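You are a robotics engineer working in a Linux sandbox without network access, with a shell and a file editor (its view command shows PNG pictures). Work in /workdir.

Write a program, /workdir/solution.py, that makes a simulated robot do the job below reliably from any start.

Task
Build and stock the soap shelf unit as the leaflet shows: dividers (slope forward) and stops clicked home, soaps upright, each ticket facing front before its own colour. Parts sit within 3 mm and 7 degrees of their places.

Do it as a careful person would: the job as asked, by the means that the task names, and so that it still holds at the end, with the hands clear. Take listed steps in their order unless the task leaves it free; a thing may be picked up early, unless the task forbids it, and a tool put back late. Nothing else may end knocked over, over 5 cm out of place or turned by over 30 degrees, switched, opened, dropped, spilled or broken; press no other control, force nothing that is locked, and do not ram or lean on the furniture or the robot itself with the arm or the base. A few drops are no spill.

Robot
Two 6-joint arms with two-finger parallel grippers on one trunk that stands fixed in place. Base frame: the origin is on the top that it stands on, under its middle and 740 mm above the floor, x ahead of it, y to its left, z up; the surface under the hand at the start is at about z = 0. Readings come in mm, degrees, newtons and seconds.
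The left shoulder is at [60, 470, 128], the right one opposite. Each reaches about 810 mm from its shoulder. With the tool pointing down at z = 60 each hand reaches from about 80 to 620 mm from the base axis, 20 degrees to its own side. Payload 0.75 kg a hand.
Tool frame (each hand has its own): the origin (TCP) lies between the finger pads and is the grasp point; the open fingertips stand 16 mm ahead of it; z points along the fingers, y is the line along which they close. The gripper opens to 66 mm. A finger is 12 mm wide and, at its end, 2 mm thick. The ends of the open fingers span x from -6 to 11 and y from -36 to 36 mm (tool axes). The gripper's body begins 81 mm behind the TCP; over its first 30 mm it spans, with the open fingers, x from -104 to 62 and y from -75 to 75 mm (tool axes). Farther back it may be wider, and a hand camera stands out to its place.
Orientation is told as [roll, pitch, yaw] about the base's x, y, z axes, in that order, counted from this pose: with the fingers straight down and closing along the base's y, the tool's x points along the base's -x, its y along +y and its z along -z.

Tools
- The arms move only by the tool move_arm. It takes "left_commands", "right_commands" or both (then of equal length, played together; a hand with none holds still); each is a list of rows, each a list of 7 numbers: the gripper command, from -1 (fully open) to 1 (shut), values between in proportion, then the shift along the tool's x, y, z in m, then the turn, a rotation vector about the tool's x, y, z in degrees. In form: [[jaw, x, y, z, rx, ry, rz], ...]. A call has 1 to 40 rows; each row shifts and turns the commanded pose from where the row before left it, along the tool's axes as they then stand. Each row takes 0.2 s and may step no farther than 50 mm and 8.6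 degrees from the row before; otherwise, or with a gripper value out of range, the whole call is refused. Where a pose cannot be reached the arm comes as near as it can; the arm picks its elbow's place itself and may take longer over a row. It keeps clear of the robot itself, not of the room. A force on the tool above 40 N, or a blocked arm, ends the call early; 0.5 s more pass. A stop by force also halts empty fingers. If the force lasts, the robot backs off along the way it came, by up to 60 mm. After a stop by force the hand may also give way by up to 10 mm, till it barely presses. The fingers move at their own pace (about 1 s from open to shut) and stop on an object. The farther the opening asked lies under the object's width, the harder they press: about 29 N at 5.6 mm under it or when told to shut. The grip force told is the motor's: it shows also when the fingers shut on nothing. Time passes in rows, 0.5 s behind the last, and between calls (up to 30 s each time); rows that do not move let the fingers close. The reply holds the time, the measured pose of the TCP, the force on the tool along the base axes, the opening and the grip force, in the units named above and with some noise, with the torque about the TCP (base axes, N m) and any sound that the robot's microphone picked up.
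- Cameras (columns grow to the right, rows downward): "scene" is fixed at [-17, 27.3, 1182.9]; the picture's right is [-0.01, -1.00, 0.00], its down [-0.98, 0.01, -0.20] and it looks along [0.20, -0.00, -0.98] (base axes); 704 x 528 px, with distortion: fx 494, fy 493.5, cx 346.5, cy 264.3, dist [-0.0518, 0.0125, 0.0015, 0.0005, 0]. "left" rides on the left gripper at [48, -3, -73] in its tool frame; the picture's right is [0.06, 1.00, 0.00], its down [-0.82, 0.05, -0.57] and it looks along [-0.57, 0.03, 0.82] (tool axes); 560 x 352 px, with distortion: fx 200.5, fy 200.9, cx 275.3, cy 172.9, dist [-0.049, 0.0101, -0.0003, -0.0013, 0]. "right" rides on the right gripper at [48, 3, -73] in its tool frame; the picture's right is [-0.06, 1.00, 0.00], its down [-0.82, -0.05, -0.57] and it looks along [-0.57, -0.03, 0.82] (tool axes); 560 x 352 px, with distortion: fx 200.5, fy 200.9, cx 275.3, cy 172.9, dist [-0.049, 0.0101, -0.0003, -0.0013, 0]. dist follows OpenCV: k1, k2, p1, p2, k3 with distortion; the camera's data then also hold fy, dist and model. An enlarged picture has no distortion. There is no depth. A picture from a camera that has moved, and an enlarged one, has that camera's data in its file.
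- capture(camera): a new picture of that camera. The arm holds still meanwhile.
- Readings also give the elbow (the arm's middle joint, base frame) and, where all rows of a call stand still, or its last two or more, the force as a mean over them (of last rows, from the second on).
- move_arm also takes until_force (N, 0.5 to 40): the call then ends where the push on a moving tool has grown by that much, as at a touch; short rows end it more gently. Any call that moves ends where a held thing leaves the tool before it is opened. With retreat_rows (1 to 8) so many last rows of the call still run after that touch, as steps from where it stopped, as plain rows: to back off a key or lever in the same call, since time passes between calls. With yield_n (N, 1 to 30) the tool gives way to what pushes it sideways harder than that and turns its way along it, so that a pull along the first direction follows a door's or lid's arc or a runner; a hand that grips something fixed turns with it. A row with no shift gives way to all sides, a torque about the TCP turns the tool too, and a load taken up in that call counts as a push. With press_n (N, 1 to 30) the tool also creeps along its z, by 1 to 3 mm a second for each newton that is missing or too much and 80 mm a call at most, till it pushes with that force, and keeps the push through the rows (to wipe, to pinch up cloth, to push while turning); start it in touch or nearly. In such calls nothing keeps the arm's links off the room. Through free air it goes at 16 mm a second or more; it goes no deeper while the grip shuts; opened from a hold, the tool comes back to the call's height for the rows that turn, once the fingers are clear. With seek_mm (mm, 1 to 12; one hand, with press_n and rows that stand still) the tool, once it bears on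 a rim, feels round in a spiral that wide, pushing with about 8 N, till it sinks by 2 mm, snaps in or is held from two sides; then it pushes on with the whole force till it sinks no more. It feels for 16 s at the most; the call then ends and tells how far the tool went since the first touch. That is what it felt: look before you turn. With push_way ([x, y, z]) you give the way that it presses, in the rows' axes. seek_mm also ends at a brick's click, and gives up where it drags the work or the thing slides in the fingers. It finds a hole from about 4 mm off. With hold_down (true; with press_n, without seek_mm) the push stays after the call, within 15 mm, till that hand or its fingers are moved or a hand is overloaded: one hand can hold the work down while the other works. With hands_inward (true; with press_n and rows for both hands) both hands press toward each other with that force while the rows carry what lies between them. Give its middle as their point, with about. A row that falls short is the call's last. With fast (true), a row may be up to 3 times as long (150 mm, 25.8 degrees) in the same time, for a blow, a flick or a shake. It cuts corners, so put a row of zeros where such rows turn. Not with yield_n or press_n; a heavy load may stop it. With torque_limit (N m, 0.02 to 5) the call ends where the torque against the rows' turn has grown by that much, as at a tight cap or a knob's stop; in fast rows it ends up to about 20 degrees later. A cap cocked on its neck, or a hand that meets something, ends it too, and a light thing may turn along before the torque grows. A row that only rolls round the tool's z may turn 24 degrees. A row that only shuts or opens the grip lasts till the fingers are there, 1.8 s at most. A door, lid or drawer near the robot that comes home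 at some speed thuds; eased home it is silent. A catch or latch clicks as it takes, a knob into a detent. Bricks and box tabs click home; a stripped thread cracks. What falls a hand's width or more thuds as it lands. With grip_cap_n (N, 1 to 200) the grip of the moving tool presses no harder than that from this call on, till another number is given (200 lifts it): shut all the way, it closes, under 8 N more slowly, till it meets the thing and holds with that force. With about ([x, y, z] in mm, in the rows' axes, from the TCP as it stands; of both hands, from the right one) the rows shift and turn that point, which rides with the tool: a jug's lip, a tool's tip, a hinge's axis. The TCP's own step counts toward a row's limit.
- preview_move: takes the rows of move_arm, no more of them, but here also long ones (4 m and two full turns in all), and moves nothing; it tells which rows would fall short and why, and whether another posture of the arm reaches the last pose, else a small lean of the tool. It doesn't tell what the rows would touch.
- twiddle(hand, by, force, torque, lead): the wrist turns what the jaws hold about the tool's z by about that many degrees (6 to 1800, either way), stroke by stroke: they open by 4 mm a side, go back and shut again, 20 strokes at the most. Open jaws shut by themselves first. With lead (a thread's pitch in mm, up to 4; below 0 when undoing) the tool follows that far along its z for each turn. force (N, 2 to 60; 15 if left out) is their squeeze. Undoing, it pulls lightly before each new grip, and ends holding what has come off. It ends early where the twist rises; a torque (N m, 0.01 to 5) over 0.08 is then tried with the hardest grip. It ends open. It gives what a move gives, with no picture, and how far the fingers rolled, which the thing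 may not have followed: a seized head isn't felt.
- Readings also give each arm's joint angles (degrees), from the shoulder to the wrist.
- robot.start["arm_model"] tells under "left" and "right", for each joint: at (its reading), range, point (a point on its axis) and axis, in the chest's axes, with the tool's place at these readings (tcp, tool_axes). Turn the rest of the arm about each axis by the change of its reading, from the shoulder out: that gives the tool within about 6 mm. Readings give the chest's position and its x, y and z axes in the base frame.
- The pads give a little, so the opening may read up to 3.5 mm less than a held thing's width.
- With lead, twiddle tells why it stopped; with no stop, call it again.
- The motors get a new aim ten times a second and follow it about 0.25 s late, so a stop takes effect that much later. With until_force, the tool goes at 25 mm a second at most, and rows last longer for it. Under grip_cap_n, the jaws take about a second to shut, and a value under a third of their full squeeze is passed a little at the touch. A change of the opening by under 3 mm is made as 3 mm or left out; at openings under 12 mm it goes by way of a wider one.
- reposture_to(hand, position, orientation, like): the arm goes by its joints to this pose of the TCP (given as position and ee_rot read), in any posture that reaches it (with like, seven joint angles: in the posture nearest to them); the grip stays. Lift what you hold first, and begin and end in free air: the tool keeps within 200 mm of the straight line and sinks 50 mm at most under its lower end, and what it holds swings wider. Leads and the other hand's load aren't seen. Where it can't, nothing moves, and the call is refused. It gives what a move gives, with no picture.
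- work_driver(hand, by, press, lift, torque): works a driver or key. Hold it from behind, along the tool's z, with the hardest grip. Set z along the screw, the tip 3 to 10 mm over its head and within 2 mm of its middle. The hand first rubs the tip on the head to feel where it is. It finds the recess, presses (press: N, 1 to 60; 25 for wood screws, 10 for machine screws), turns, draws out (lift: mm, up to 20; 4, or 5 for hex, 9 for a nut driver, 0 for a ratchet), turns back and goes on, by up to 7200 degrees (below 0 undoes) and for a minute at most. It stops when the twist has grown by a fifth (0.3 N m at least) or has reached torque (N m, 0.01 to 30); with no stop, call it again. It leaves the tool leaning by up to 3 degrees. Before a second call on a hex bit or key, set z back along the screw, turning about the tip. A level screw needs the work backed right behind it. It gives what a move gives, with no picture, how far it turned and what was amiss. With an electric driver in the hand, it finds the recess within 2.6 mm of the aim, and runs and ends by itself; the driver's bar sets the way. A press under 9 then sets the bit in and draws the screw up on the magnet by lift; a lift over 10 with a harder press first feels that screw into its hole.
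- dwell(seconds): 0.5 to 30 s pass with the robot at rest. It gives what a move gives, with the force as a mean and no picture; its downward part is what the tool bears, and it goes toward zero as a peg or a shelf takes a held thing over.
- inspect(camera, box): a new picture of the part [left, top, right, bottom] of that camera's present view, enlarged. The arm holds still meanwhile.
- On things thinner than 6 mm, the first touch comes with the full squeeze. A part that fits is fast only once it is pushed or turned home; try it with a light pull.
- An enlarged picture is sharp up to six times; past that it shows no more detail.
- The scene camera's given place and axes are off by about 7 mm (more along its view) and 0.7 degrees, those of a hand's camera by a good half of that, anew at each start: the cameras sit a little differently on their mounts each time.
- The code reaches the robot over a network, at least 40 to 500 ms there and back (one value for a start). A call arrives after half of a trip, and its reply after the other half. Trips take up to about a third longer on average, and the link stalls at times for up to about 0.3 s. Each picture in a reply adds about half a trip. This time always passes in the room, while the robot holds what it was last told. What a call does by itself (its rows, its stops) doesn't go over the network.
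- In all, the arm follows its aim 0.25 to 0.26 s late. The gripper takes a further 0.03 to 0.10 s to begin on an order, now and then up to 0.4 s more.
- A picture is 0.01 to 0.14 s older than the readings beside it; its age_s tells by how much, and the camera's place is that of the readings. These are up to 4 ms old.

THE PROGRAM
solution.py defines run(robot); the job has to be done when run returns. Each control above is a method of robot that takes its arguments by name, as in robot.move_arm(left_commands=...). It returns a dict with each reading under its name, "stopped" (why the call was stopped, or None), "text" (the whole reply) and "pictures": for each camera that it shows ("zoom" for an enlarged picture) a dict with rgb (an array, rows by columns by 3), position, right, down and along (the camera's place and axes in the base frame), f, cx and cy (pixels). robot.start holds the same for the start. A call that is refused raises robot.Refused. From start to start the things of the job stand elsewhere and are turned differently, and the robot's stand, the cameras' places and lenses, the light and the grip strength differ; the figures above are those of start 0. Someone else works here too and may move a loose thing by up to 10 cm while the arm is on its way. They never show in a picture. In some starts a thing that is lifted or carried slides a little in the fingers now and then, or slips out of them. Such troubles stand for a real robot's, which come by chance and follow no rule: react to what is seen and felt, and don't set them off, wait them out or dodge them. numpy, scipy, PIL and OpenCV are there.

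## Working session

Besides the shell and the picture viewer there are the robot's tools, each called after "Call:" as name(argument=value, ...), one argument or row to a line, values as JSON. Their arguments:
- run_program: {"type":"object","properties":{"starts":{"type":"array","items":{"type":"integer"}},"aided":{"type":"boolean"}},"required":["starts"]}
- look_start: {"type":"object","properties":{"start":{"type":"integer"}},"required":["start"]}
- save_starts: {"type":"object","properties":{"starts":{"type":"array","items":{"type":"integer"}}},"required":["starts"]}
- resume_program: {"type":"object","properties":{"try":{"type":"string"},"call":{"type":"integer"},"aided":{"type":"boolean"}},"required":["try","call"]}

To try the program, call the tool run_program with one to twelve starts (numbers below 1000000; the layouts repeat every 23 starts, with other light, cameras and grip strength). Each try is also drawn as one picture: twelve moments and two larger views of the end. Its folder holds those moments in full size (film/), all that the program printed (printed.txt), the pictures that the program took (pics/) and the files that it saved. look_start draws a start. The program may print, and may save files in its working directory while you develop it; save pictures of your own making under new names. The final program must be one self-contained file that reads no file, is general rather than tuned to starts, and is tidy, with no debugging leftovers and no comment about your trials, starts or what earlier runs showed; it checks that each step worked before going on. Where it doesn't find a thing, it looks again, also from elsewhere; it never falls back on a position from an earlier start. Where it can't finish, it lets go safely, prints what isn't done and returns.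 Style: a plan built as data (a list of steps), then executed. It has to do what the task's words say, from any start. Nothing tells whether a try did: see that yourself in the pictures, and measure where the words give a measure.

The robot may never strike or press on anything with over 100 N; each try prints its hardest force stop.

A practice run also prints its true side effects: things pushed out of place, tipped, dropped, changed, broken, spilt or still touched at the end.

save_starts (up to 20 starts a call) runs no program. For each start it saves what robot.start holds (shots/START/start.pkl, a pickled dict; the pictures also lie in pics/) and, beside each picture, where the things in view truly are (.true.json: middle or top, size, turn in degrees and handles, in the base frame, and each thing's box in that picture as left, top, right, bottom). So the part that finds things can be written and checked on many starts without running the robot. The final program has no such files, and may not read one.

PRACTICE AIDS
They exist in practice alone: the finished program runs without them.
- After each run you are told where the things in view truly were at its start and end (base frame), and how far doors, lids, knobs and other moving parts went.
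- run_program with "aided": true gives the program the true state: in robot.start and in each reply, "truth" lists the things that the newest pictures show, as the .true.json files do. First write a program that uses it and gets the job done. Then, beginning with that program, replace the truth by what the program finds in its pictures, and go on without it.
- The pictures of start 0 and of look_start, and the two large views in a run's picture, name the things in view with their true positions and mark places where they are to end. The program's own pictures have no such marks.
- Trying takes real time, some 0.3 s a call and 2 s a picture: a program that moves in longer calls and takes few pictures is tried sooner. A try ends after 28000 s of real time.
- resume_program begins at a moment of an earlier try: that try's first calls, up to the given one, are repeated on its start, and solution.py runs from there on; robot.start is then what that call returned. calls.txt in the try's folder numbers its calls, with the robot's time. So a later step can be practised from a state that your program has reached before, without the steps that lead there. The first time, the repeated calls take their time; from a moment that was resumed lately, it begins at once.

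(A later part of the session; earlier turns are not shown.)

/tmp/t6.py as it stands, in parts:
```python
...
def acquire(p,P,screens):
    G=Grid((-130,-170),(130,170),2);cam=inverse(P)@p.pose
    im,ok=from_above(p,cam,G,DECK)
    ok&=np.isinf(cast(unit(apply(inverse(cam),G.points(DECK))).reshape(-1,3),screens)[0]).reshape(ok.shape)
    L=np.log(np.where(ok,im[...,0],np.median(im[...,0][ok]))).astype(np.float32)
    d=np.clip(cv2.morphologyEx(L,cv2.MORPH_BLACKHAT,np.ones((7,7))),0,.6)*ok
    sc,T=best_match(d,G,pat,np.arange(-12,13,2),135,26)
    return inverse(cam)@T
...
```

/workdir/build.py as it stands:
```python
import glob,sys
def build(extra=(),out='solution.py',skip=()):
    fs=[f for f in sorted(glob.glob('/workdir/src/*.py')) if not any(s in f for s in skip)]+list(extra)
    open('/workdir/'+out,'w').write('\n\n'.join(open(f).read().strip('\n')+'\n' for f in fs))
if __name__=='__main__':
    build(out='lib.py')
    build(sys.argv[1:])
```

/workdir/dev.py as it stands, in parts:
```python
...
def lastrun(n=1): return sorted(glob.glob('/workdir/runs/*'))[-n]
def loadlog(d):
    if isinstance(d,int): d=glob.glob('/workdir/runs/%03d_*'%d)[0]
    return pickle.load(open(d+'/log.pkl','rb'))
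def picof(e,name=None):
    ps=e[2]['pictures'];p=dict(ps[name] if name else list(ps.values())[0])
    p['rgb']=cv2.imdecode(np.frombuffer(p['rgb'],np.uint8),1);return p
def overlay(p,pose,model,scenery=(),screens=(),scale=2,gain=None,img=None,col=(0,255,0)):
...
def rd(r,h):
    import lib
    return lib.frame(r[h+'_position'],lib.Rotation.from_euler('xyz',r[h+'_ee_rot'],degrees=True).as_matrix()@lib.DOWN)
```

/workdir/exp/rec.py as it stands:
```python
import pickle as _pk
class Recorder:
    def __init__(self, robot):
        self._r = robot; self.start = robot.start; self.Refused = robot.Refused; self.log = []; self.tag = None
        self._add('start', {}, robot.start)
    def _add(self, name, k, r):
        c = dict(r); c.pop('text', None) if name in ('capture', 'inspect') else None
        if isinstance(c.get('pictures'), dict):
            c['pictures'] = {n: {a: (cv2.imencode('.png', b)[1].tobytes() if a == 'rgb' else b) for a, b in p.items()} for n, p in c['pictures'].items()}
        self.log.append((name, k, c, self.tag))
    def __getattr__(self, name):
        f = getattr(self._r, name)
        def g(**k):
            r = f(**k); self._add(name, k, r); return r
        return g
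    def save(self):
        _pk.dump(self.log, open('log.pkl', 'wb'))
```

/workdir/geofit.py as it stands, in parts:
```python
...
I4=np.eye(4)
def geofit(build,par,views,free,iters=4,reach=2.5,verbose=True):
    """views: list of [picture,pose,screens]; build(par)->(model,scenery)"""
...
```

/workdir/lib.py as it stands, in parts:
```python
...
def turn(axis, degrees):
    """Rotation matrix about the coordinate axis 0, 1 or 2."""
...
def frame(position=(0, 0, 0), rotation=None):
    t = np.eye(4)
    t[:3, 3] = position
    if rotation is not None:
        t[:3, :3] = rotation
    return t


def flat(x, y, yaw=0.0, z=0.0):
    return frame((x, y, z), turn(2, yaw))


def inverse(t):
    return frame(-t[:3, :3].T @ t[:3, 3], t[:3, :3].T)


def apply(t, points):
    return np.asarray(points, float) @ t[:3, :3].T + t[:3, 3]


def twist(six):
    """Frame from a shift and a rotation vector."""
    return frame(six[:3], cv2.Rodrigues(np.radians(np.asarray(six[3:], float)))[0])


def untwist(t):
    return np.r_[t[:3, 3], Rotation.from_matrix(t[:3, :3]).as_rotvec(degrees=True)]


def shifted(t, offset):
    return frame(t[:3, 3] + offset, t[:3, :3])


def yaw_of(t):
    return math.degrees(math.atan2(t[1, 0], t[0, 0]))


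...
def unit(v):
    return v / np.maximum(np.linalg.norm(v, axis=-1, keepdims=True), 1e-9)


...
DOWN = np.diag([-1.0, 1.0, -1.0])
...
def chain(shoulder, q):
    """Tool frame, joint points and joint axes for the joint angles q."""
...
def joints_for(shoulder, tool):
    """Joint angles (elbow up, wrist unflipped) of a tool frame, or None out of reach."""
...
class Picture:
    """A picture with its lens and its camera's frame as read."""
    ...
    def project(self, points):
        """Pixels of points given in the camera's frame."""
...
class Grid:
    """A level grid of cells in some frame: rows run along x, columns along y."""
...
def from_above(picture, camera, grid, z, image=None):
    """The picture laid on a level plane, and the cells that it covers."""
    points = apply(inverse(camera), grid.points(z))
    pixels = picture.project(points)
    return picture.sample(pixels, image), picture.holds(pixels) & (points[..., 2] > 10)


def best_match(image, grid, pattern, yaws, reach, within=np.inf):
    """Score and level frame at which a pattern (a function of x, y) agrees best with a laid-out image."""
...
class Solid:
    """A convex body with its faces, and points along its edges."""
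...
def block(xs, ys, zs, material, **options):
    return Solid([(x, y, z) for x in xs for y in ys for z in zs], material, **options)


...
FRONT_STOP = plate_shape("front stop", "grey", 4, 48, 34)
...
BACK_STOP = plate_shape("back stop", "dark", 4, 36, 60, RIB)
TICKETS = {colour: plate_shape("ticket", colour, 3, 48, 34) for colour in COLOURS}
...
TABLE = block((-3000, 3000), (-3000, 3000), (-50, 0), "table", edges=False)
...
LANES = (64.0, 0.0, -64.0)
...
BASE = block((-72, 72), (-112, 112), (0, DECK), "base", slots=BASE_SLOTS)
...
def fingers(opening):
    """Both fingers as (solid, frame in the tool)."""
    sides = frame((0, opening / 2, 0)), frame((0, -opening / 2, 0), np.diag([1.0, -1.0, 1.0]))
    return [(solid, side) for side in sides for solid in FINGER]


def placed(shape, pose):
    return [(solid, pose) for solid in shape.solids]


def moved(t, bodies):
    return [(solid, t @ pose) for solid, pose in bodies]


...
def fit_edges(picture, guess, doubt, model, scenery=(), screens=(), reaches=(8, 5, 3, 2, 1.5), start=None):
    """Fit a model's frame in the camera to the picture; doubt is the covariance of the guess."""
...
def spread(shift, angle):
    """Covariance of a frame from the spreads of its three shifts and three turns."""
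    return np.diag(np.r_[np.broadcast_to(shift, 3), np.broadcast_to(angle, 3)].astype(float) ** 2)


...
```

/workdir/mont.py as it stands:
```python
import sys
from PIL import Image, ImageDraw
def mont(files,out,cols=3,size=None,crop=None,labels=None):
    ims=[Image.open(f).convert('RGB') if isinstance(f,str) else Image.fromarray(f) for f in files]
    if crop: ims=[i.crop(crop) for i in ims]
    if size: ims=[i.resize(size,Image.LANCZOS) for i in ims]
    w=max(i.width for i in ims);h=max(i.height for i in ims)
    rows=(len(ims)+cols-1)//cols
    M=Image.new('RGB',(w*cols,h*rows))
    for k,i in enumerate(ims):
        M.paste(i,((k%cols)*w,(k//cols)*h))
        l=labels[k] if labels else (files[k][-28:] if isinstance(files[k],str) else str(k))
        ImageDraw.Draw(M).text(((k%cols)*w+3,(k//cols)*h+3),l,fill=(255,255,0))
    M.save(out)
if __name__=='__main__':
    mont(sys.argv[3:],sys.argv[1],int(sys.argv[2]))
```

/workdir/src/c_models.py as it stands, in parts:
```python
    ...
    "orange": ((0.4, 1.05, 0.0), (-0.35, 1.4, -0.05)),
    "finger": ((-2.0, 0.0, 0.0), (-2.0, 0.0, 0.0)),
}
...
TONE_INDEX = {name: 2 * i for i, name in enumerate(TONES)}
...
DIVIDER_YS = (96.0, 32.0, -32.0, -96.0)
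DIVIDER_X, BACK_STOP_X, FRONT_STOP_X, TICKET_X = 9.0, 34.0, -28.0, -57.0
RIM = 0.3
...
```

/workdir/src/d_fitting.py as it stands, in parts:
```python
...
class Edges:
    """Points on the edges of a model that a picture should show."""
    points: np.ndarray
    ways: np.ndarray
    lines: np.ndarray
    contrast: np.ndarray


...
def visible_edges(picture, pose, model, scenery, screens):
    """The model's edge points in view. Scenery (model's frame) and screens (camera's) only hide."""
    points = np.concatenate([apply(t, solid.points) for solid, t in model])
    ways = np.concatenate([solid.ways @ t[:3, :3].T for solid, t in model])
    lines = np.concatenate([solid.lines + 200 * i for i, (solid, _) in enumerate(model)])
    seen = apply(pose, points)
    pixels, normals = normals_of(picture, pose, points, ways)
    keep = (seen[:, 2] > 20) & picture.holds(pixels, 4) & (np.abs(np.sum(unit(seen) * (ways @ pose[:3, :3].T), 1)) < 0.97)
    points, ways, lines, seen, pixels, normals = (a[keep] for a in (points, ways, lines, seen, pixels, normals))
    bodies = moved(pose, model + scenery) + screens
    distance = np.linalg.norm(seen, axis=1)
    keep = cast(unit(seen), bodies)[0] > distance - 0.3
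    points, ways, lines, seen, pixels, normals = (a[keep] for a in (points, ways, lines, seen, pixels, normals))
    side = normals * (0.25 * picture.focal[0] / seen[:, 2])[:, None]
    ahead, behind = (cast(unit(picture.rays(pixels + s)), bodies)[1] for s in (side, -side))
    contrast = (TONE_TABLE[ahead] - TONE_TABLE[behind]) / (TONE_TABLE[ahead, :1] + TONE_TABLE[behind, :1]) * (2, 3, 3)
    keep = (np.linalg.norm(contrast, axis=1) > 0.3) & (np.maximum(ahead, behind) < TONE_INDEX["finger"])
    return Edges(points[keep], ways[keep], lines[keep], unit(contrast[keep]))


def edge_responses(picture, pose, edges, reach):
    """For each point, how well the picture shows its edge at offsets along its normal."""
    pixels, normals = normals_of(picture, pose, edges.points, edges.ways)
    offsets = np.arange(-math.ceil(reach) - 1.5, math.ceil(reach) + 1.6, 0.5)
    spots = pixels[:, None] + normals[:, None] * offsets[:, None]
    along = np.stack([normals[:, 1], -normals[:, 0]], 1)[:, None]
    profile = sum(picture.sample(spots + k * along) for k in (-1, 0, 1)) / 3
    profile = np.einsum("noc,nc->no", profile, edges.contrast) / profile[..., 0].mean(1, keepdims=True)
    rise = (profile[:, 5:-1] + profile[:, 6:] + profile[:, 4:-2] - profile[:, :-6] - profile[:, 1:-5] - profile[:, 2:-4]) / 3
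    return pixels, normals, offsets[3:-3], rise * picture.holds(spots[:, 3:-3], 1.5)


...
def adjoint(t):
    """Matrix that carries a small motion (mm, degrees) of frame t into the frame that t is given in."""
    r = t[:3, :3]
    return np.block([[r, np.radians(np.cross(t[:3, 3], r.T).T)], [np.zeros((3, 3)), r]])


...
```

```bash
cd /workdir; cat > /tmp/t8.py <<'E'
import sys; sys.path.insert(0,'/workdir')
from dev import *; from lib import *
cal=pickle.load(open('/workdir/cal.pkl','rb'))
def grav(sh,q):
    T,pts,ax=chain(sh,q)
    masses=[(1,(pts[1]+pts[2])/2,.8),(2,pts[2]*.6+pts[3]*.4,.8),(4,pts[4]+T[:3,2]*70,1.0)]
    return np.array([sum(ax[j]@np.cross(c-pts[j],[0,0,-m*9.81]) for k,c,m in masses if k>=j) for j in range(6)])/1000
for run in('runs/004_start8','runs/004_start1'):
  for h in('left','right'):
    C=[c for c in cal if c[0]==run and c[1][1]==h and c[4].share>.8 and c[1][0]!='jaw']
    sh=np.array([60,470 if h=='left' else -470,128.]);P0=flat(284,-54) if run.endswith('8') else flat(286,-6)
    Q=[joints_for(sh,c[2]) for c in C];G=[grav(sh,q) for q in Q]
    for name,sg in(('off',1e-4),('off+flex',.5)):
        sig=np.r_[[3]*6,[sg]*6,[3]*3,[.4]*3,15,15,1,1e-3,1e-3,1]
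        def errs(x):
            x=x*sig;out=[]
            for c,q,g in zip(C,Q,G):
                cam=chain(sh,q+x[:6]+x[6:12]*g)[0]@c[6]@twist(x[12:18])
                out.append(untwist(inverse(c[4].pose)@inverse(cam)@P0@twist(x[18:])))
            return out
        W=[np.linalg.inv(np.linalg.cholesky(np.linalg.inv(c[4].information)*4+spread(.2,.05))) for c in C]
        r=least_squares(lambda x:np.r_[np.concatenate([w@e for w,e in zip(W,errs(x))]),x],np.zeros(24))
        x=r.x*sig;E=np.array(errs(r.x))
        print(run[-6:],h,name,round(r.cost),x[:6],x[6:12],x[12:18],x[18:21],'rms',E.std(0))
    if h=='left' and run.endswith('8'):
        for c,e in zip(C,E):print(c[1],e)
E
python3 /tmp/t8.py
```

```text
start8 left off 27 [-0.62  0.57  0.3   3.51  2.11  1.46] [ 0. -0.  0.  0.  0.  0.] [ 2.07  2.23  3.32 -0.31  0.24  0.16] [-5.62  8.54  0.95] rms [0.21 0.16 0.39 0.18 0.15 0.09]
start8 left off+flex 25 [-0.61  1.3  -0.76  3.51  2.15  1.46] [-0.   -0.07  0.21  0.15  0.03 -0.  ] [ 1.92  1.91  3.78 -0.31  0.28  0.19] [-5.17  7.92  0.35] rms [0.2  0.18 0.36 0.18 0.12 0.09]
('plate', 'left') [-0.22 -0.17  0.34  0.1  -0.24  0.07]
('plate', 'left') [-0.16  0.14 -0.18  0.24 -0.28 -0.1 ]
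('plate', 'left') [ 0.01 -0.04  0.   -0.   -0.24 -0.03]
('plate', 'left') [-0.13 -0.14 -0.3  -0.18 -0.44  0.13]
('plate', 'left') [ 0.58  0.34  0.04  0.07 -0.3  -0.05]
('plate', 'left') [ 0.13 -0.23  0.15  0.12 -0.09 -0.05]
('plate', 'left') [-0.08  0.23 -0.45 -0.06 -0.15  0.03]
('plate', 'left') [ 0.15  0.08 -0.09 -0.07 -0.08  0.04]
('play', 'left', 0) [ 0.31 -0.4   1.12 -0.59 -0.15  0.27]
('play', 'left', 0) [ 0.31 -0.16 -0.21  0.12 -0.21 -0.04]
('play', 'left', 1) [ 0.12 -0.01  0.14 -0.07 -0.06  0.06]
('play', 'left', 1) [ 0.12  0.16  0.46 -0.11 -0.13  0.1 ]
('play', 'left', 2) [-0.21 -0.16 -0.09 -0.01 -0.04  0.01]
('play', 'left', 2) [-0.09 -0.06  0.33  0.    0.05  0.04]
('play', 'left', 3) [ 0.12 -0.05  0.65 -0.22 -0.05  0.12]
('play', 'left', 3) [-0.2   0.08  0.15  0.08 -0.12 -0.02]
('play', 'left', 4) [ 0.12 -0.07  0.43 -0.31 -0.14  0.18]
('play', 'left', 4) [ 0.02  0.21 -0.26 -0.    0.08  0.01]
('play', 'left', 5) [ 0.11 -0.01  0.23 -0.08 -0.17  0.05]
('play', 'left', 5) [-0.09 -0.19  0.02  0.09  0.   -0.05]
start8 right off 27 [-0.08  0.87 -0.6  -0.25  0.05  2.09] [-0.  0. -0. -0.  0. -0.] [-2.09  2.44  0.52  0.28  0.    0.08] [ 1.68  4.97 -0.47] rms [0.11 0.2  0.38 0.14 0.37 0.1 ]
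start8 right off+flex 25 [-0.15  0.73  0.   -0.25  0.12  1.99] [ 0.    0.02 -0.18 -0.01  0.31 -0.  ] [-2.14  2.39  0.57  0.28  0.01  0.09] [ 2.2   4.78 -0.23] rms [0.1  0.22 0.35 0.14 0.37 0.1 ]
start1 left off 63 [-1.01  0.24  0.24  4.    1.37  0.77] [ 0. -0.  0. -0.  0.  0.] [-3.83  1.35  5.22  0.22 -0.1   0.02] [-7.15 11.61  1.18] rms [0.43 0.32 0.59 0.47 0.22 0.26]
start1 left off+flex 58 [-0.84  1.38 -0.71  4.07  1.48  1.  ] [-0.   -0.07  0.04 -0.4   0.44 -0.  ] [-3.91  1.53  5.06  0.24 -0.08  0.04] [-4.2   9.65  0.39] rms [0.4  0.32 0.59 0.45 0.22 0.26]
start1 right off 41 [-1.63  0.27 -0.3   5.04 -0.27 -0.81] [-0.  0.  0.  0.  0. -0.] [ 1.6   2.11 -7.29  0.23 -0.57 -0.45] [-1.77 10.39 -0.27] rms [0.23 0.26 0.53 0.39 0.39 0.16]
start1 right off+flex 39 [-1.69 -0.41 -0.4   5.06 -0.26 -0.88] [-0.    0.06  0.08  0.33  0.36  0.  ] [ 1.63  1.42 -6.48  0.2  -0.57 -0.45] [-1.96  9.55 -0.38] rms [0.22 0.27 0.51 0.39 0.38 0.15]
```

```bash
cd /workdir
cat > exp/basic.py <<'E'
class Basic:
    def __init__(s,robot,h):
        s.robot=robot;s.h=h;s.sh=np.array([60,470 if h=='left' else -470,128.]);s.jaw=-1;s.read(robot.start);s.u=s.q.copy()
    def read(s,r):
        s.r=r;s.T=frame(r[s.h+'_position'],Rotation.from_euler('xyz',r[s.h+'_ee_rot'],degrees=True).as_matrix()@DOWN)
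        s.q=joints_for(s.sh,s.T)
        if s.q is None: s.q=np.array(r[s.h+'_joint angles'])[[0,1,3,4,5,6]]*([-1,1,1,-1,1,-1] if s.h=='left' else 1)
    def rows(s,path):
        out=[];u=s.u;a=chain(s.sh,u)[0]
        for q in path:
            n=1
            while True:
                Ts=[a]+[chain(s.sh,u+(q-u)*i/n)[0] for i in range(1,n+1)]
                D=np.array([untwist(inverse(x)@y) for x,y in zip(Ts,Ts[1:])])
                if np.linalg.norm(D[:,:3],axis=1).max()<40 and np.linalg.norm(D[:,3:],axis=1).max()<8.3:break
                n+=1
            out+=[[float(s.jaw),*map(float,d[:3]/1000),*map(float,d[3:])] for d in D];u=q;a=Ts[-1]
        return out
    def goq(s,path,jaw=None,**k):
        if jaw is not None:s.jaw=jaw
        rows=s.rows(path)
        for i in range(0,len(rows),40):
            r=s.robot.move_arm(**{s.h+'_commands':rows[i:i+40]},**k)
            if r['stopped'] or 'out of reach' in r['text']:print('stopped',r['stopped'],[l[:150] for l in r['text'].split('\n') if 'reach' in l])
        s.u=path[-1].copy();s.read(r);s.robot.log[-1][2]['u']=s.u.copy();s.robot.log[-1][2]['q']=s.q.copy()
        return r
    def go(s,T,jaw=None,wait=1,**k):
        return s.goq([joints_for(s.sh,T)]*(1+wait),jaw,**k)
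    def park(s):
        g=1 if s.h=='left' else -1;q=s.u.copy()
        park=joints_for(s.sh,tool((300,520*g,250),10*g));q[1:]=park[1:];s.goq([q,park])
def tool(p,yaw=0,tilt=0,roll=0):
    return frame(p,turn(2,yaw)@turn(1,-tilt)@turn(0,roll)@DOWN)
def coarse_plate(p):
    def pat(x,y):
        m=np.zeros(x.shape,bool)
        for a,b,w,l in BASE.slots: m|=(abs(x-a)<w+.7)&(abs(y-b)<l+.7)
        o=(abs(x)<70)&(abs(y)<110)&~m
        return m/m.sum()-o/o.sum()
    G=Grid((50,-500),(600,500),2)
    im,ok=from_above(p,p.pose,G,16)
    d=np.clip(cv2.morphologyEx(np.log(im[...,0]),cv2.MORPH_BLACKHAT,np.ones((7,7))),0,.6)*ok
    return best_match(d,G,pat,np.arange(-30,31,2),135)[1]
def boxof(p,pts,m=4):
    uv=p.project(apply(inverse(p.pose),pts));a=np.maximum(uv.min(0)-m,0);b=np.minimum(uv.max(0)+m,p.size)
    return [int(a[0]),int(a[1]),int(b[0]),int(b[1])]
def run(robot):
    robot=Recorder(robot)
    try: body(robot)
    finally: robot.save()
E
cat > exp/e3.py <<'E'
def body(robot):
    A={h:Basic(robot,h) for h in('left','right')}
    g=[x for x in robot.start['truth'] if x['name']=='green price ticket'][0]
    R=flat(*g['centre'][:2],g['yaw']+90)
    for h in A: A[h].park()
    robot.tag='scene'
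    p=Picture(robot.capture(camera='scene')['pictures']['scene']);P=coarse_plate(p)
    robot.inspect(camera='scene',box=boxof(p,apply(P,[[x,y,16] for x in(-85,85) for y in(-125,125)])))
    robot.inspect(camera='scene',box=boxof(p,apply(R,[[x,y,z] for x in(-30,280) for y in(-110,110) for z in (10,60)])))
    h='left';a=A[h];c=P[:3,3]
    def view(T,tag,boxes=()):
        q=joints_for(a.sh,T)
        if q is None or q[2]<30 or abs(q[5])>170: print('skip',tag);return
        a.go(T,wait=3);robot.tag=(tag,h);robot.capture(camera=h)
        for b in boxes: robot.inspect(camera=h,box=b)
    B=[[0,0,280,176],[280,0,560,176],[140,0,420,176]]
    a.go(tool((c[0],c[1]+100,200),-60))
    for dx,dy,z,yaw,tilt in[(0,40,110,-90,0),(-20,70,110,0,0),(-40,70,110,-45,20),(0,70,70,-90,0)]:
        view(tool((c[0]+dx,c[1]+dy,z),yaw,tilt),'plate',B)
    for j in (-1,0,.88):
        a.go(tool((c[0]-60,c[1]+70,110),-60,0),j,wait=5);robot.tag=('jaw',h,j);robot.capture(camera=h);robot.inspect(camera=h,box=[175,90,375,216])
    robot.tag='steps'
    q0=a.u.copy();a.goq([q0+2,q0,q0]);u=q0.copy()
    for d in [.1]*16+[-.1]*20+[.2]*10:
        u=u+d;a.goq([u])
    robot.tag='dither';rng=np.random.default_rng(0);amp=np.array([.3,1,1,.4,.6,.3])
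    for k in range(16):
        u=q0+rng.normal(size=6)*.4;sg=1 if k%2 else -1
        a.goq([u+amp*sg*f for f in (1,-.9,.8,-.7,.6,-.5,.4,-.3,0)])
    a.go(shifted(a.T,(0,0,60)),-1)
    for x,y,z,yaw,tilt in[(150,0,150,-90,0),(130,-20,100,-90,0),(130,0,100,0,0),(85,0,100,0,0),(85,-20,95,-90,0),(40,-20,95,-90,0),(40,-20,95,-45,0),(20,0,100,-170,0),(100,0,100,-170,0),(100,-30,100,60,0),(200,-20,100,-90,0),(200,-20,100,-30,0)]:
        a.go(R@tool((x,y,150),yaw,tilt))
        view(R@tool((x,y,z),yaw,tilt),'rack',B)
        a.go(R@tool((x,y,150),yaw,tilt))
    a.park()
E
python3 build.py exp/rec.py exp/basic.py exp/e3.py
```

```text
(no output)
```

Call:
run_program(
  starts=[4],
  aided=true,
)

```text
start 4: the program ran to its end; ended at 194 s after 184 calls; force stops 0; side effects: none; picture: runs/005_start4/film.png
truly, at the start (base frame, mm): green price ticket middle [204.0, 184.0, 23.0], turned -84.0 degrees; green soap carton middle [148.0, -48.0, 42.0], turned -72.0 degrees; green soap carton middle [242.0, -231.0, 42.0], turned -126.0 degrees; pink price ticket middle [211.0, 120.0, 23.0], turned -84.0 degrees; pink soap carton middle [51.0, -216.0, 42.0], turned -129.0 degrees; pink soap carton middle [402.0, -229.0, 42.0], turned 28.0 degrees; orange price ticket middle [197.0, 248.0, 23.0], turned -84.0 degrees; orange soap carton middle [191.0, -372.0, 42.0], turned 143.0 degrees; orange soap carton middle [426.0, -133.0, 42.0], turned 161.0 degrees; divider middle [333.0, 198.0, 35.0], turned -174.0 degrees; divider middle [369.0, 201.0, 35.0], turned -174.0 degrees; divider middle [405.0, 205.0, 35.0], turned -174.0 degrees; divider middle [441.0, 209.0, 35.0], turned -174.0 degrees; front stop middle [237.0, 252.0, 23.0], turned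 -84.0 degrees; back stop middle [284.0, 257.0, 36.0], turned -84.0 degrees; front stop middle [244.0, 188.0, 23.0], turned -84.0 degrees
truly, at the end (base frame, mm): green price ticket middle [204.0, 184.0, 23.0], turned -84.0 degrees; green soap carton middle [148.0, -48.0, 42.0], turned -72.0 degrees; green soap carton middle [242.0, -231.0, 42.0], turned -126.0 degrees; pink price ticket middle [211.0, 120.0, 23.0], turned -84.0 degrees; pink soap carton middle [51.0, -216.0, 42.0], turned -129.0 degrees; pink soap carton middle [402.0, -229.0, 42.0], turned 28.0 degrees; orange price ticket middle [197.0, 248.0, 23.0], turned -84.0 degrees; orange soap carton middle [191.0, -372.0, 42.0], turned 143.0 degrees; orange soap carton middle [426.0, -133.0, 42.0], turned 161.0 degrees; divider middle [333.0, 198.0, 35.0], turned -174.0 degrees; divider middle [369.0, 201.0, 35.0], turned -174.0 degrees; divider middle [405.0, 205.0, 35.0], turned -174.0 degrees; divider middle [441.0, 209.0, 35.0], turned -174.0 degrees; front stop middle [237.0, 252.0, 23.0], turned -84.0 degrees; back stop middle [284.0, 257.0, 36.0], turned -84.0 degrees; front stop middle [244.0, 188.0, 23.0], turned -84.0 degrees
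```

```bash
cd /workdir; python3 - <<'E'
from dev import *
import importlib.util;print(importlib.util.find_spec('matplotlib'))
L=loadlog(lastrun())
S=[e[2] for e in L if e[3]=='steps' and e[0]=='move_arm']
for r in S[::1]: print(round(r['u'][0]-S[0]['u'][0],1),r['q']-S[0]['u'])
print()
for r in [e[2] for e in L if e[3]=='dither' and e[0]=='move_arm'][:16]: print(r['u']-r['q'])
E
```

```text
None
0.0 [-0.26  1.56  0.91  0.66 -0.42 -0.09]
0.1 [-0.24  1.47  0.87  0.56 -0.31 -0.05]
0.2 [-0.06  1.53  0.59  0.54  0.01  0.04]
0.3 [-0.1   1.52  0.56  0.84  0.11  0.04]
0.4 [0.12 1.45 0.65 0.81 0.28 0.17]
0.5 [0.29 1.42 0.65 0.8  0.41 0.35]
0.6 [0.37 1.46 0.54 0.81 0.47 0.43]
0.7 [0.39 1.45 0.65 1.21 0.45 0.37]
0.8 [0.62 1.4  0.72 1.18 0.62 0.6 ]
0.9 [0.7  1.44 0.73 1.27 0.68 0.67]
1.0 [0.72 1.47 1.   1.32 0.7  0.69]
1.1 [0.74 1.45 1.04 1.42 0.68 0.68]
1.2 [1.03 1.38 1.07 1.39 1.02 0.9 ]
1.3 [1.07 1.37 1.16 1.54 1.26 0.91]
1.4 [1.22 1.43 1.15 1.53 1.31 0.97]
1.5 [1.25 1.45 1.17 1.75 1.3  1.26]
1.6 [1.38 1.4  1.53 1.91 1.3  1.36]
1.5 [1.41 1.46 1.49 1.91 1.39 1.5 ]
1.4 [1.32 1.45 1.48 1.98 1.51 1.4 ]
1.3 [1.31 1.41 1.54 1.79 1.37 1.32]
1.2 [1.08 1.43 1.48 1.81 1.22 1.18]
1.1 [0.99 1.51 1.32 1.81 1.3  1.09]
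1.0 [0.97 1.51 1.32 1.62 1.17 1.09]
0.9 [0.97 1.51 1.09 1.34 1.16 1.04]
0.8 [0.89 1.48 0.98 1.06 1.15 1.11]
0.7 [0.75 1.47 0.91 1.1  0.94 0.96]
0.6 [0.58 1.43 0.97 1.11 0.82 0.89]
0.5 [0.46 1.48 0.7  1.1  0.96 0.37]
0.4 [0.35 1.47 0.61 0.79 0.49 0.4 ]
0.3 [0.29 1.49 0.52 0.68 0.55 0.37]
0.2 [0.15 1.39 0.38 0.74 0.49 0.32]
0.1 [0.12 1.43 0.24 0.43 0.53 0.34]
0.0 [-0.1   1.39  0.06  0.5   0.37  0.11]
-0.1 [-0.14  1.4   0.    0.47 -0.    0.07]
-0.2 [-0.22  1.35  0.    0.47  0.04  0.09]
-0.3 [-0.45  1.37 -0.27  0.49  0.1  -0.55]
-0.4 [-0.48  1.32 -0.27  0.41  0.05 -0.56]
-0.2 [-0.37  1.25 -0.26  0.13 -0.05 -0.39]
0.0 [-0.25  1.27 -0.19  0.33 -0.1  -0.42]
0.2 [-0.06  1.25 -0.17  0.41  0.11  0.16]
0.4 [ 0.21  1.24 -0.17  0.66  0.47  0.38]
0.6 [0.3  1.19 0.08 1.01 0.63 0.41]
0.8 [0.66 1.19 0.42 1.07 0.59 0.76]
1.0 [0.77 1.25 0.35 1.31 1.04 0.84]
1.2 [0.93 1.16 0.73 1.45 1.18 0.88]
1.4 [1.06 1.17 1.09 1.67 1.35 0.88]
1.6 [1.39 1.18 1.31 1.76 1.33 1.2 ]

[ 0.26 -1.24  0.14 -0.54 -0.23  0.16]
[ 0.08 -0.75  0.17 -0.38 -0.26 -0.05]
[-0.01 -1.18 -0.01 -0.42 -0.05  0.12]
[ 0.24 -0.6   0.12 -0.3   0.13  0.19]
[ 0.17 -0.97  0.15 -0.48 -0.15  0.11]
[ 0.08 -1.06  0.02 -0.4  -0.14  0.15]
[ 0.25 -1.04  0.37 -0.42 -0.25  0.12]
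[ 0.18 -0.63  0.19 -0.37 -0.13  0.07]
[ 0.05 -0.49  0.4  -0.33 -0.64 -0.04]
[ 0.07 -0.85  0.12 -0.33 -0.04  0.05]
[ 0.1  -1.33  0.23 -0.44 -0.01  0.22]
[ 0.1  -0.3   0.05 -0.36 -0.07  0.04]
[ 0.11 -1.07  0.1  -0.38 -0.21 -0.05]
[ 0.17 -0.05  0.09 -0.38 -0.25  0.14]
[ 0.1  -0.54 -0.12 -0.25 -0.1   0.24]
[ 0.14 -0.16 -0.16 -0.44 -0.06 -0.01]
```

```bash
cd /workdir; cat >> geofit.py <<'E'
def buildbase(p):
    lib.CHAMFER=p['ch'];r=p['rim'];pt=p['pitch']
    sl=[(p['dx'],y*pt,50+p['rimd'],2+r) for y in(1.5,.5,-.5,-1.5)]+[(x,y*pt,t+r,l+p['riml']) for y in(1,0,-1) for x,t,l in((p['bx'],2,18),(p['fx'],2,24),(p['tx'],1.5,24))]
    return [(block((p['x0'],p['x1']),(-p['hy'],p['hy']),(16-p['h'],16),'base',slots=sl),I4)],[(TABLE,frame((0,0,16-p['h'])))]
def buildrack(p):
    m=[(block((p['x0'],p['x1']),(-p['hy'],p['hy']),(0,p['h']),'wood',spacing=2.5),I4)]
    o=((-50,0),(50,0),(50,p['zf']),(p['ys'],58),(-p['yc'],58),(-50,p['zc']))
    D=Solid([(x,y,z) for x in(-2,2) for y,z in o],'white')
    for k in range(4): m.append((D,flat(p['d0']+36*k,p['dy'],0,6)))
    rib=Solid([(x,y,z) for y in(-p['rw'],p['rw']) for x,z in((2,p['rz0']),(p['rx'],p['rz0']),(2,p['rz1']))],'dark')
    for y,c in zip(LANES,('orange','green','pink')):
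        m+=placed(TICKETS[c],flat(0,y,0,6))+placed(FRONT_STOP,flat(p['fx'],y,0,6))
        B=flat(p['bx'],y,0,6)@frame((0,0,0),turn(1,p['lean']));m+=[(BACK_STOP.solids[0],B),(rib,B)]
    return m,[(TABLE,I4)]
def pics(L,kinds):
    last=L[0][2]
    for e in L:
        if e[0] in('move_arm','dwell'): last=e[2]
        elif e[0] in('capture','inspect') and isinstance(e[3],tuple) and e[3][0] in kinds:
            yield e[3],e[0],Picture(picof(e)),last
E
cat > /tmp/t9.py <<'E'
import sys; sys.path.insert(0,'/workdir');sys.path.insert(0,'/tmp')
from geofit import *; from t6 import acquire
L=loadlog(5);h='left';M=inverse(rd(L[0][2],h))@Picture(picof(L[0],h)).pose;P=flat(282,-56)
V=[];sh=np.array([60,470,128.]);C=[]
for tag,kind,p,r in pics(L,('plate','jaw')):
    scr=moved(inverse(M),fingers(r[h+'_gripper_width']))
    if kind=='capture':
        f=fit_edges(p,acquire(p,P,scr),spread(30,6),[(BASE,I4)],[(TABLE,I4)],scr,reaches=(10,8,6,4,3,2,1.5,1.5));W=p.pose@f.pose
        if tag[0]=='plate':C.append((p,f))
    else: f=fit_edges(p,inverse(p.pose)@W,spread(3,1),[(BASE,I4)],[(TABLE,I4)],scr,reaches=(4,3,2,1.5))
    if tag[0]=='plate':print(kind,untwist(inverse(W)@p.pose@f.pose),f.seen,round(f.share,2))
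    if kind=='inspect' and f.seen>100:V.append([p,f.pose,scr])
for ch in(0.3,1.2):
    par=dict(ch=ch,rim=.3,rimd=.3,riml=.3,pitch=64,dx=9,bx=33.3,fx=-28,tx=-57,x0=-72,x1=72,hy=112,h=16)
    geofit(buildbase,par,V,['rim','rimd','riml','dx','bx','tx'])
geofit(buildbase,par,V,['ch','rim','rimd','riml','dx','bx','tx'])
m,s=buildbase(par)
mont([overlay(v[0],v[1],m,s,v[2],1.5) for v in (V[2],V[5],V[9],V[10])],'/workdir/m1.png',2)
pickle.dump((C,M),open('/tmp/c.pkl','wb'))
E
python3 /tmp/t9.py
```

```text
capture [-0.  0.  0. -0. -0. -0.] 932 0.84
inspect [ 0.1   0.09  0.33  0.01 -0.27  0.04] 365 0.86
inspect [ 0.21  0.03  0.39 -0.04  0.92 -0.13] 223 0.79
inspect [ 0.07  0.07  0.36  0.13 -0.06  0.  ] 592 0.83
capture [-0. -0.  0.  0. -0. -0.] 637 0.7
inspect [-0.02  0.44  0.68  0.32  0.    0.04] 611 0.9
inspect [-0.32  0.02  0.74 -0.17 -0.61 -0.32] 113 0.64
inspect [-0.58  0.16 -0.61 -0.23  1.78 -0.07] 542 0.88
capture [-0.  0.  0. -0.  0. -0.] 900 0.71
inspect [-0.13  0.57  0.13 -0.13  0.5  -0.02] 596 0.85
inspect [ 1.71 -0.08 -2.23  0.73 -0.5   0.44] 273 0.78
inspect [-0.69  1.05  0.44  0.11  0.7  -0.03] 846 0.82
capture [ 0.  0.  0.  0.  0. -0.] 911 0.84
inspect [-0.17 -0.21 -0.09  0.09 -0.13  0.01] 236 0.96
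inspect [ 0.5  -0.51  0.15 -0.66  0.23 -0.01] 158 0.84
inspect [-0.1  -0.1  -0.25  0.24  0.01  0.  ] 375 0.85
share 0.87 rim=0.22(0.00) rimd=0.40(0.03) riml=0.28(0.01) dx=9.06(0.03) bx=33.24(0.03) tx=-57.10(0.01)
share 0.86 rim=0.23(0.00) rimd=0.47(0.04) riml=0.31(0.01) dx=9.10(0.04) bx=33.26(0.04) tx=-57.08(0.01)
share 0.88 ch=-0.00(0.01) rim=0.24(0.00) rimd=0.43(0.03) riml=0.30(0.01) dx=9.08(0.03) bx=33.19(0.03) tx=-57.07(0.01)
```

View /workdir/m1.png

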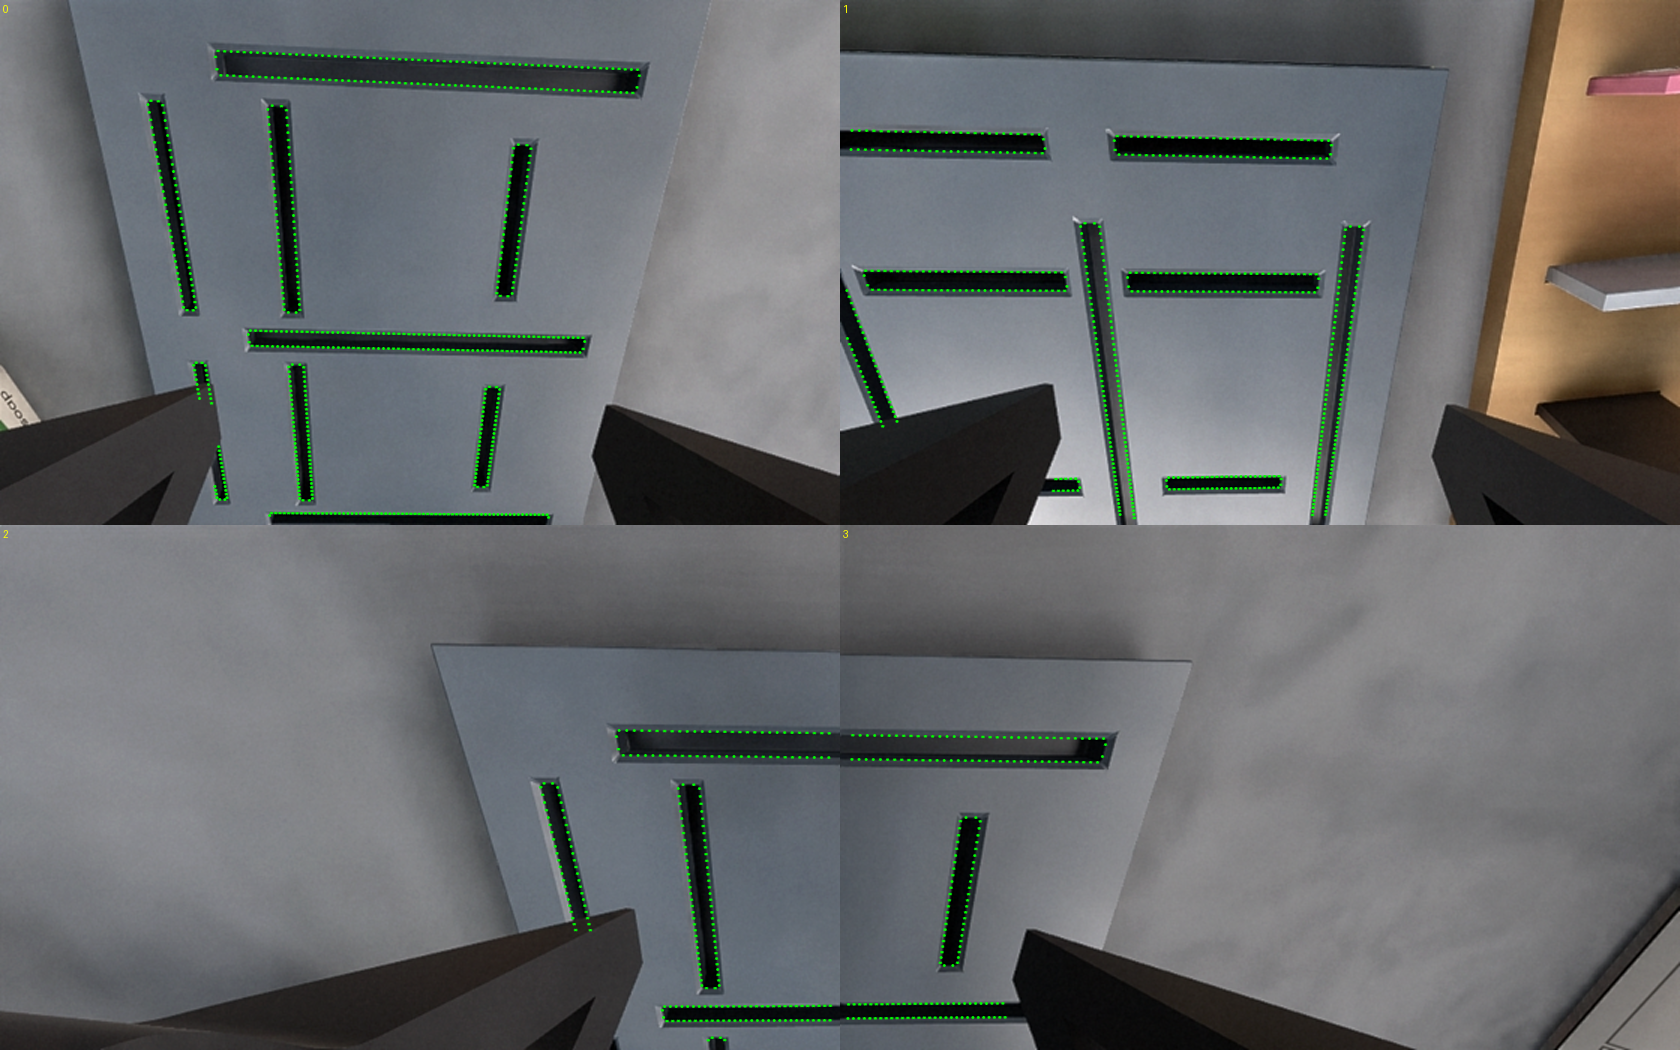

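```bash
cd /workdir; cat > ed.py <<'E'
def sub(f,a,b,n=1):
    f='/workdir/'+f if not f.startswith('/') else f
    s=open(f).read(); assert a in s,(f,a); assert n==0 or s.count(a)==n,(f,a,s.count(a)); open(f,'w').write(s.replace(a,b))
E
cat > src/e_survey.py <<'E'
# ---------------------------------------------------------------- calibration of arms and cameras

SIDES = ("left", "right")


def tool_reading(reply, side):
    rotation = Rotation.from_euler("xyz", reply[side + "_ee_rot"], degrees=True).as_matrix()
    return frame(reply[side + "_position"], rotation @ DOWN)


def gravity_torques(shoulder, q):
    """Rough load on each joint from the arm's own weight, in N m."""
    tool, points, axes = chain(shoulder, q)
    masses = ((1, (points[1] + points[2]) / 2, 0.8), (2, 0.6 * points[2] + 0.4 * points[3], 0.8),
              (5, points[4] + 70 * tool[:3, 2], 1.0))
    torques = np.zeros(6)
    for last, centre, kilograms in masses:
        lever = (centre - points) / 1000
        torques[:last + 1] += (9.81 * kilograms * (axes[:, 1] * lever[:, 0] - axes[:, 0] * lever[:, 1]))[:last + 1]
    return torques


class Survey:
    """Joint offsets, camera mounts and fixture frames, estimated together from all fits so far."""

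    ARM_SPREAD = [1.5, 1.5, 1.5, 4, 3, 3] + [1e-3, 0.1, 0.15, 0.3, 0.3, 1e-3] + [3, 3, 4, 0.4, 0.4, 0.4]
    UNMODELLED = spread(0.3, 0.1)

    def __init__(self, start):
        chest = np.array(start["chest position"], float)
        self.shoulders = {side: chest + start["arm_model"][side]["point"][1] for side in SIDES}
        self.mounts = {side: inverse(tool_reading(start, side)) @ Picture(start["pictures"][side]).pose for side in SIDES}
        self.first = {"left": 0, "right": 18, "scene": 36}
        self.spreads = np.array(2 * self.ARM_SPREAD + [6, 6, 9, 0.6, 0.6, 0.6])
        self.values = np.zeros(len(self.spreads))
        self.doubt = np.diag(self.spreads ** 2)
        self.fixtures = {}
        self.sightings = []

    def set_fixture(self, name, pose, shift=25.0, angle=4.0):
        """Begin a new estimate of where a fixture stands."""
        self.fixtures[name] = (len(self.values), flat(pose[0, 3], pose[1, 3], yaw_of(pose)))
        self.spreads = np.r_[self.spreads, shift, shift, angle]
        self.values = np.r_[self.values, 0, 0, 0]
        self.solve()

    def standing(self, fixture):
        first, origin = fixture
        return origin @ flat(*self.values[first:first + 3])

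    def fixture(self, name):
        return self.standing(self.fixtures[name])

    def true_joints(self, side, q):
        own = self.values[self.first[side]:]
        return q + own[:6] + own[6:12] * gravity_torques(self.shoulders[side], q)

    def tool(self, side, q):
        """Where the tool truly is when the joints read q."""
        return chain(self.shoulders[side], self.true_joints(side, q))[0]

    def joints(self, side, tool):
        """The joint readings at which the tool truly is at this frame, or None."""
        true = joints_for(self.shoulders[side], tool)
        return None if true is None else 2 * true - self.true_joints(side, true)

    def mount(self, side):
        first = self.first[side]
        return self.mounts[side] @ twist(self.values[first + 12:first + 18])

    def stance(self, camera, picture):
        """What the readings say of a picture's camera: its frame, or its arm's joints and their loads."""
        if camera == "scene":
            return picture.pose
        q = joints_for(self.shoulders[camera], picture.pose @ inverse(self.mounts[camera]))
        return q, gravity_torques(self.shoulders[camera], q)

    def viewpoint(self, camera, stance):
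        """A camera's true frame, and how each estimated value moves it."""
        first, slopes = self.first[camera], np.zeros((6, len(self.values)))
        if camera == "scene":
            pose = stance @ twist(self.values[first:first + 6])
            slopes[:, first:first + 6] = adjoint(pose)
            return pose, slopes
        q, load = stance
        own = self.values[first:]
        tool, points, axes = chain(self.shoulders[camera], q + own[:6] + own[6:12] * load)
        pose = tool @ self.mount(camera)
        screws = np.vstack([np.radians(np.cross(points, axes)).T, axes.T])
        slopes[:, first:first + 18] = np.hstack([screws, screws * load, adjoint(pose)])
        return pose, slopes

    def camera(self, camera, picture):
        return self.viewpoint(camera, self.stance(camera, picture))[0]

    def expected(self, camera, stance, fixture):
        """A fixture's frame (with none, the tool's) in the camera, and its slopes."""
        if fixture is None:
            first, slopes = self.first[camera], np.zeros((6, len(self.values)))
            slopes[:, first + 12:first + 18] = -adjoint(self.mount(camera))
            return inverse(self.mount(camera)), slopes
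        pose, slopes = self.viewpoint(camera, stance)
        standing = self.standing(fixture)
        slopes = -adjoint(inverse(standing)) @ slopes
        slopes[[0, 1, 5], fixture[0] + np.arange(3)] = 1
        return inverse(pose) @ standing, slopes

    def predict(self, camera, picture, name):
        """The frame in the camera at which to look for a fixture (or the fingers), and its doubt."""
        pose, slopes = self.expected(camera, self.stance(camera, picture), self.fixtures.get(name))
        return pose, slopes @ self.doubt @ slopes.T + self.UNMODELLED

    def add(self, camera, picture, name, fit):
        floor = self.UNMODELLED if name in self.fixtures else spread(0.15, 0.2)
        weight = np.linalg.solve(np.eye(6) + fit.information @ floor / 2, fit.information / 2)
        self.sightings.append((camera, self.stance(camera, picture), self.fixtures.get(name), inverse(fit.pose), weight))

    def solve(self, rounds=2):
        for round_ in range(rounds):
            matrix = np.diag(self.spreads ** -2.0)
            pull = -matrix @ self.values
            for camera, stance, fixture, seen, weight in self.sightings:
                pose, slopes = self.expected(camera, stance, fixture)
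                miss = untwist(seen @ pose)
                if round_ >= rounds / 2:
                    weight = weight / (1 + miss @ weight @ miss / 30)
                matrix += slopes.T @ weight @ slopes
                pull -= slopes.T @ weight @ miss
            self.doubt = np.linalg.inv(matrix)
            self.values = self.values + self.doubt @ pull
E
python3 - <<'E'
from ed import sub
sub('src/c_models.py','9.0, 34.0, -28.0, -57.0','9.1, 33.2, -28.0, -57.1')
sub('src/c_models.py','''    "finger": (''','''    "black": ((-1.3, 0.0, 0.0), (-1.3, 0.0, 0.0)),
    "finger": (''')
sub('src/d_fitting.py','''    keep = (np.linalg.norm(contrast, axis=1) > 0.3) & (np.maximum(ahead, behind) < TONE_INDEX["finger"])
    return Edges(points[keep], ways[keep], lines[keep], unit(contrast[keep]))
''','''    contrast = unit(contrast) * (np.linalg.norm(contrast, axis=1) > 0.3)[:, None]
    keep = (ahead != behind) & (np.maximum(ahead, behind) < TONE_INDEX["finger"])
    return Edges(points[keep], ways[keep], lines[keep], contrast[keep])
''')
sub('src/d_fitting.py','''    profile = np.einsum("noc,nc->no", profile, edges.contrast) / profile[..., 0].mean(1, keepdims=True)
''','''    profile = profile / profile[..., :1].mean(1, keepdims=True)
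''')
sub('src/d_fitting.py','''    return pixels, normals, offsets[3:-3], rise * picture''','''    rise = np.where(edges.contrast.any(1)[:, None], np.einsum("noc,nc->no", rise, edges.contrast),
                    np.linalg.norm(rise, axis=2))
    return pixels, normals, offsets[3:-3], rise * picture''')
sub('src/d_fitting.py','''    """Points on the edges of a model that a picture should show."""''','''    """Points on a model's edges that a picture should show; a contrast of zero means either way."""''')
E
python3 build.py; cat >> geofit.py <<'E'
def startof(L):
    s=dict(L[0][2]);s['pictures']={k:picof(L[0],k) for k in s['pictures']};return s
E
cat > /tmp/t10.py <<'E'
import sys; sys.path.insert(0,'/workdir');sys.path.insert(0,'/tmp')
from geofit import *; from t6 import acquire
L=loadlog(5);h='left';S=Survey(startof(L));S.set_fixture('base',flat(282,-56));S.set_fixture('rack',flat(204,184,6))
par=dict(x0=-18,x1=254,hy=97.5,h=16,zf=32,ys=14,yc=46,zc=54,d0=130,dy=0,fx=40,bx=80,lean=0,rw=1.5,rz0=11,rz1=34,rx=16)
m,s=buildrack(par);VS=[]
E=[e for e in L if e[3]=='scene' and e[0]=='inspect']
for e,n,mm in zip(E,('base','rack'),([(BASE,I4)],m)):
    p=Picture(picof(e));g,d=S.predict('scene',p,n);f=fit_edges(p,g,d,mm,s,reaches=(20,20,14,8,5,3,2,1.5));S.add('scene',p,n,f);print(n,f.seen,f.share)
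VS.append([p,f.pose,[]])
S.solve();first=True;VB=[];V=[]
for tag,kind,p,r in pics(L,('plate','jaw','rack')):
    scr=moved(inverse(S.mount(h)),fingers(r[h+'_gripper_width']))
    n='rack' if tag[0]=='rack' else 'base'
    g,d=S.predict(h,p,n);z=p.focal[0]/200
    st=acquire(p,S.fixture('base'),scr) if first else None;first=False
    f=fit_edges(p,g,d*4,m if n=='rack' else [(BASE,I4)],s,scr,reaches=(10,8,6,4,3,2,1.5,1.5) if kind=='capture' else (5,3,2,1.5),start=st)
    if kind=='capture':print(tag,untwist(inverse(g)@f.pose),f.seen,round(f.share,2))
    if f.seen>60:
        S.add(h,p,n,f);S.solve();(V if n=='rack' else VB).append([p,f.pose,scr])
print(S.values[:18],S.fixture('base')[:3,3],S.fixture('rack')[:3,3],yaw_of(S.fixture('rack')))
geofit(buildrack,par,V+VS,list(par),iters=6)
pb=dict(ch=1.2,rim=.3,rimd=.3,riml=.3,pitch=64,dx=9.1,bx=33.2,fx=-28,tx=-57.1,x0=-72,x1=72,hy=112,h=16)
geofit(buildbase,pb,VB,['ch','rim','rimd','riml','dx','bx','tx','x0','x1','hy','h'],iters=6)
m,s=buildrack(par);W=[v for v in V if v[0].focal[0]>300]
mont([overlay(v[0],v[1],m,s,v[2],1) for v in W[2::3][:12]],'/workdir/m1.png',3)
E
python3 /tmp/t10.py
```

```text
base 1255 0.7030812324929971
rack 1709 0.7667115298340063
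('plate', 'left') [-6.79 -4.15  1.71 -0.88  1.69  1.54] 1226 0.85
('plate', 'left') [-1.86 -1.1   0.7  -0.57 -0.37 -0.  ] 995 0.8
('plate', 'left') [ 0.99 -0.27  0.09 -0.04 -0.32 -0.  ] 1039 0.72
('plate', 'left') [ 0.4   0.13  0.29 -0.13  0.06  0.12] 1263 0.85
('jaw', 'left', -1) [ 0.21 -0.55  0.03 -0.03  0.   -0.04] 1410 0.83
('jaw', 'left', 0) [ 0.23 -0.22  0.14  0.04 -0.05 -0.02] 1005 0.85
('jaw', 'left', 0.88) [ 0.37 -0.03  0.12 -0.05  0.06 -0.03] 308 0.61
('rack', 'left') [ 1.1  -0.8   0.18  0.25  0.35  0.05] 1242 0.85
('rack', 'left') [-0.01  0.53 -0.38  0.26  0.08  0.04] 966 0.83
('rack', 'left') [ 0.22 -0.06 -0.02 -0.34  0.19 -0.02] 986 0.76
('rack', 'left') [-0.36 -0.26  0.36 -0.32  0.23  0.  ] 1162 0.8
('rack', 'left') [-0.28  0.46  0.09  0.09  0.    0.03] 902 0.74
('rack', 'left') [ 0.2   0.49 -0.1   0.13 -0.1   0.03] 832 0.75
('rack', 'left') [-0.39  0.08  0.42 -0.07  0.38 -0.02] 838 0.76
('rack', 'left') [-0.36  0.1  -0.28  0.06  0.2   0.05] 608 0.74
('rack', 'left') [ 0.04  0.33 -0.1   0.11  0.17 -0.13] 1038 0.88
('rack', 'left') [ 0.02 -0.3   0.35 -0.14  0.37 -0.03] 1042 0.78
('rack', 'left') [-0.24  0.24 -0.14  0.13  0.11 -0.08] 871 0.9
('rack', 'left') [-0.21  0.05 -0.08 -0.09  0.24 -0.05] 663 0.96
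[-0.11 -0.05 -0.47  2.03  0.44  1.29  0.    0.05  0.07  0.37  0.12 -0.   -1.55  1.37 -0.49 -0.19  0.32  0.28] [287.44 -45.99   0.  ] [206.31 186.59   0.  ] 6.651044190831099
share 0.94 x0=-16.95(0.03) x1=254.89(0.05) hy=98.02(0.03) h=14.05(0.05) zf=29.88(0.03) ys=14.06(0.03) yc=45.79(0.04) zc=54.12(0.04) d0=130.14(0.02) dy=0.06(0.01) fx=39.99(0.01) bx=79.78(0.02) lean=1.43(0.02) rw=1.42(0.01) rz0=9.91(0.04) rz1=39.90(0.10) rx=15.87(0.02)
share 0.87 ch=0.87(0.05) rim=0.27(0.00) rimd=0.50(0.03) riml=0.33(0.01) dx=9.15(0.03) bx=33.14(0.03) tx=-57.01(0.01) x0=-71.75(0.02) x1=72.20(0.08) hy=111.67(0.02) h=27.00(0.49)
```

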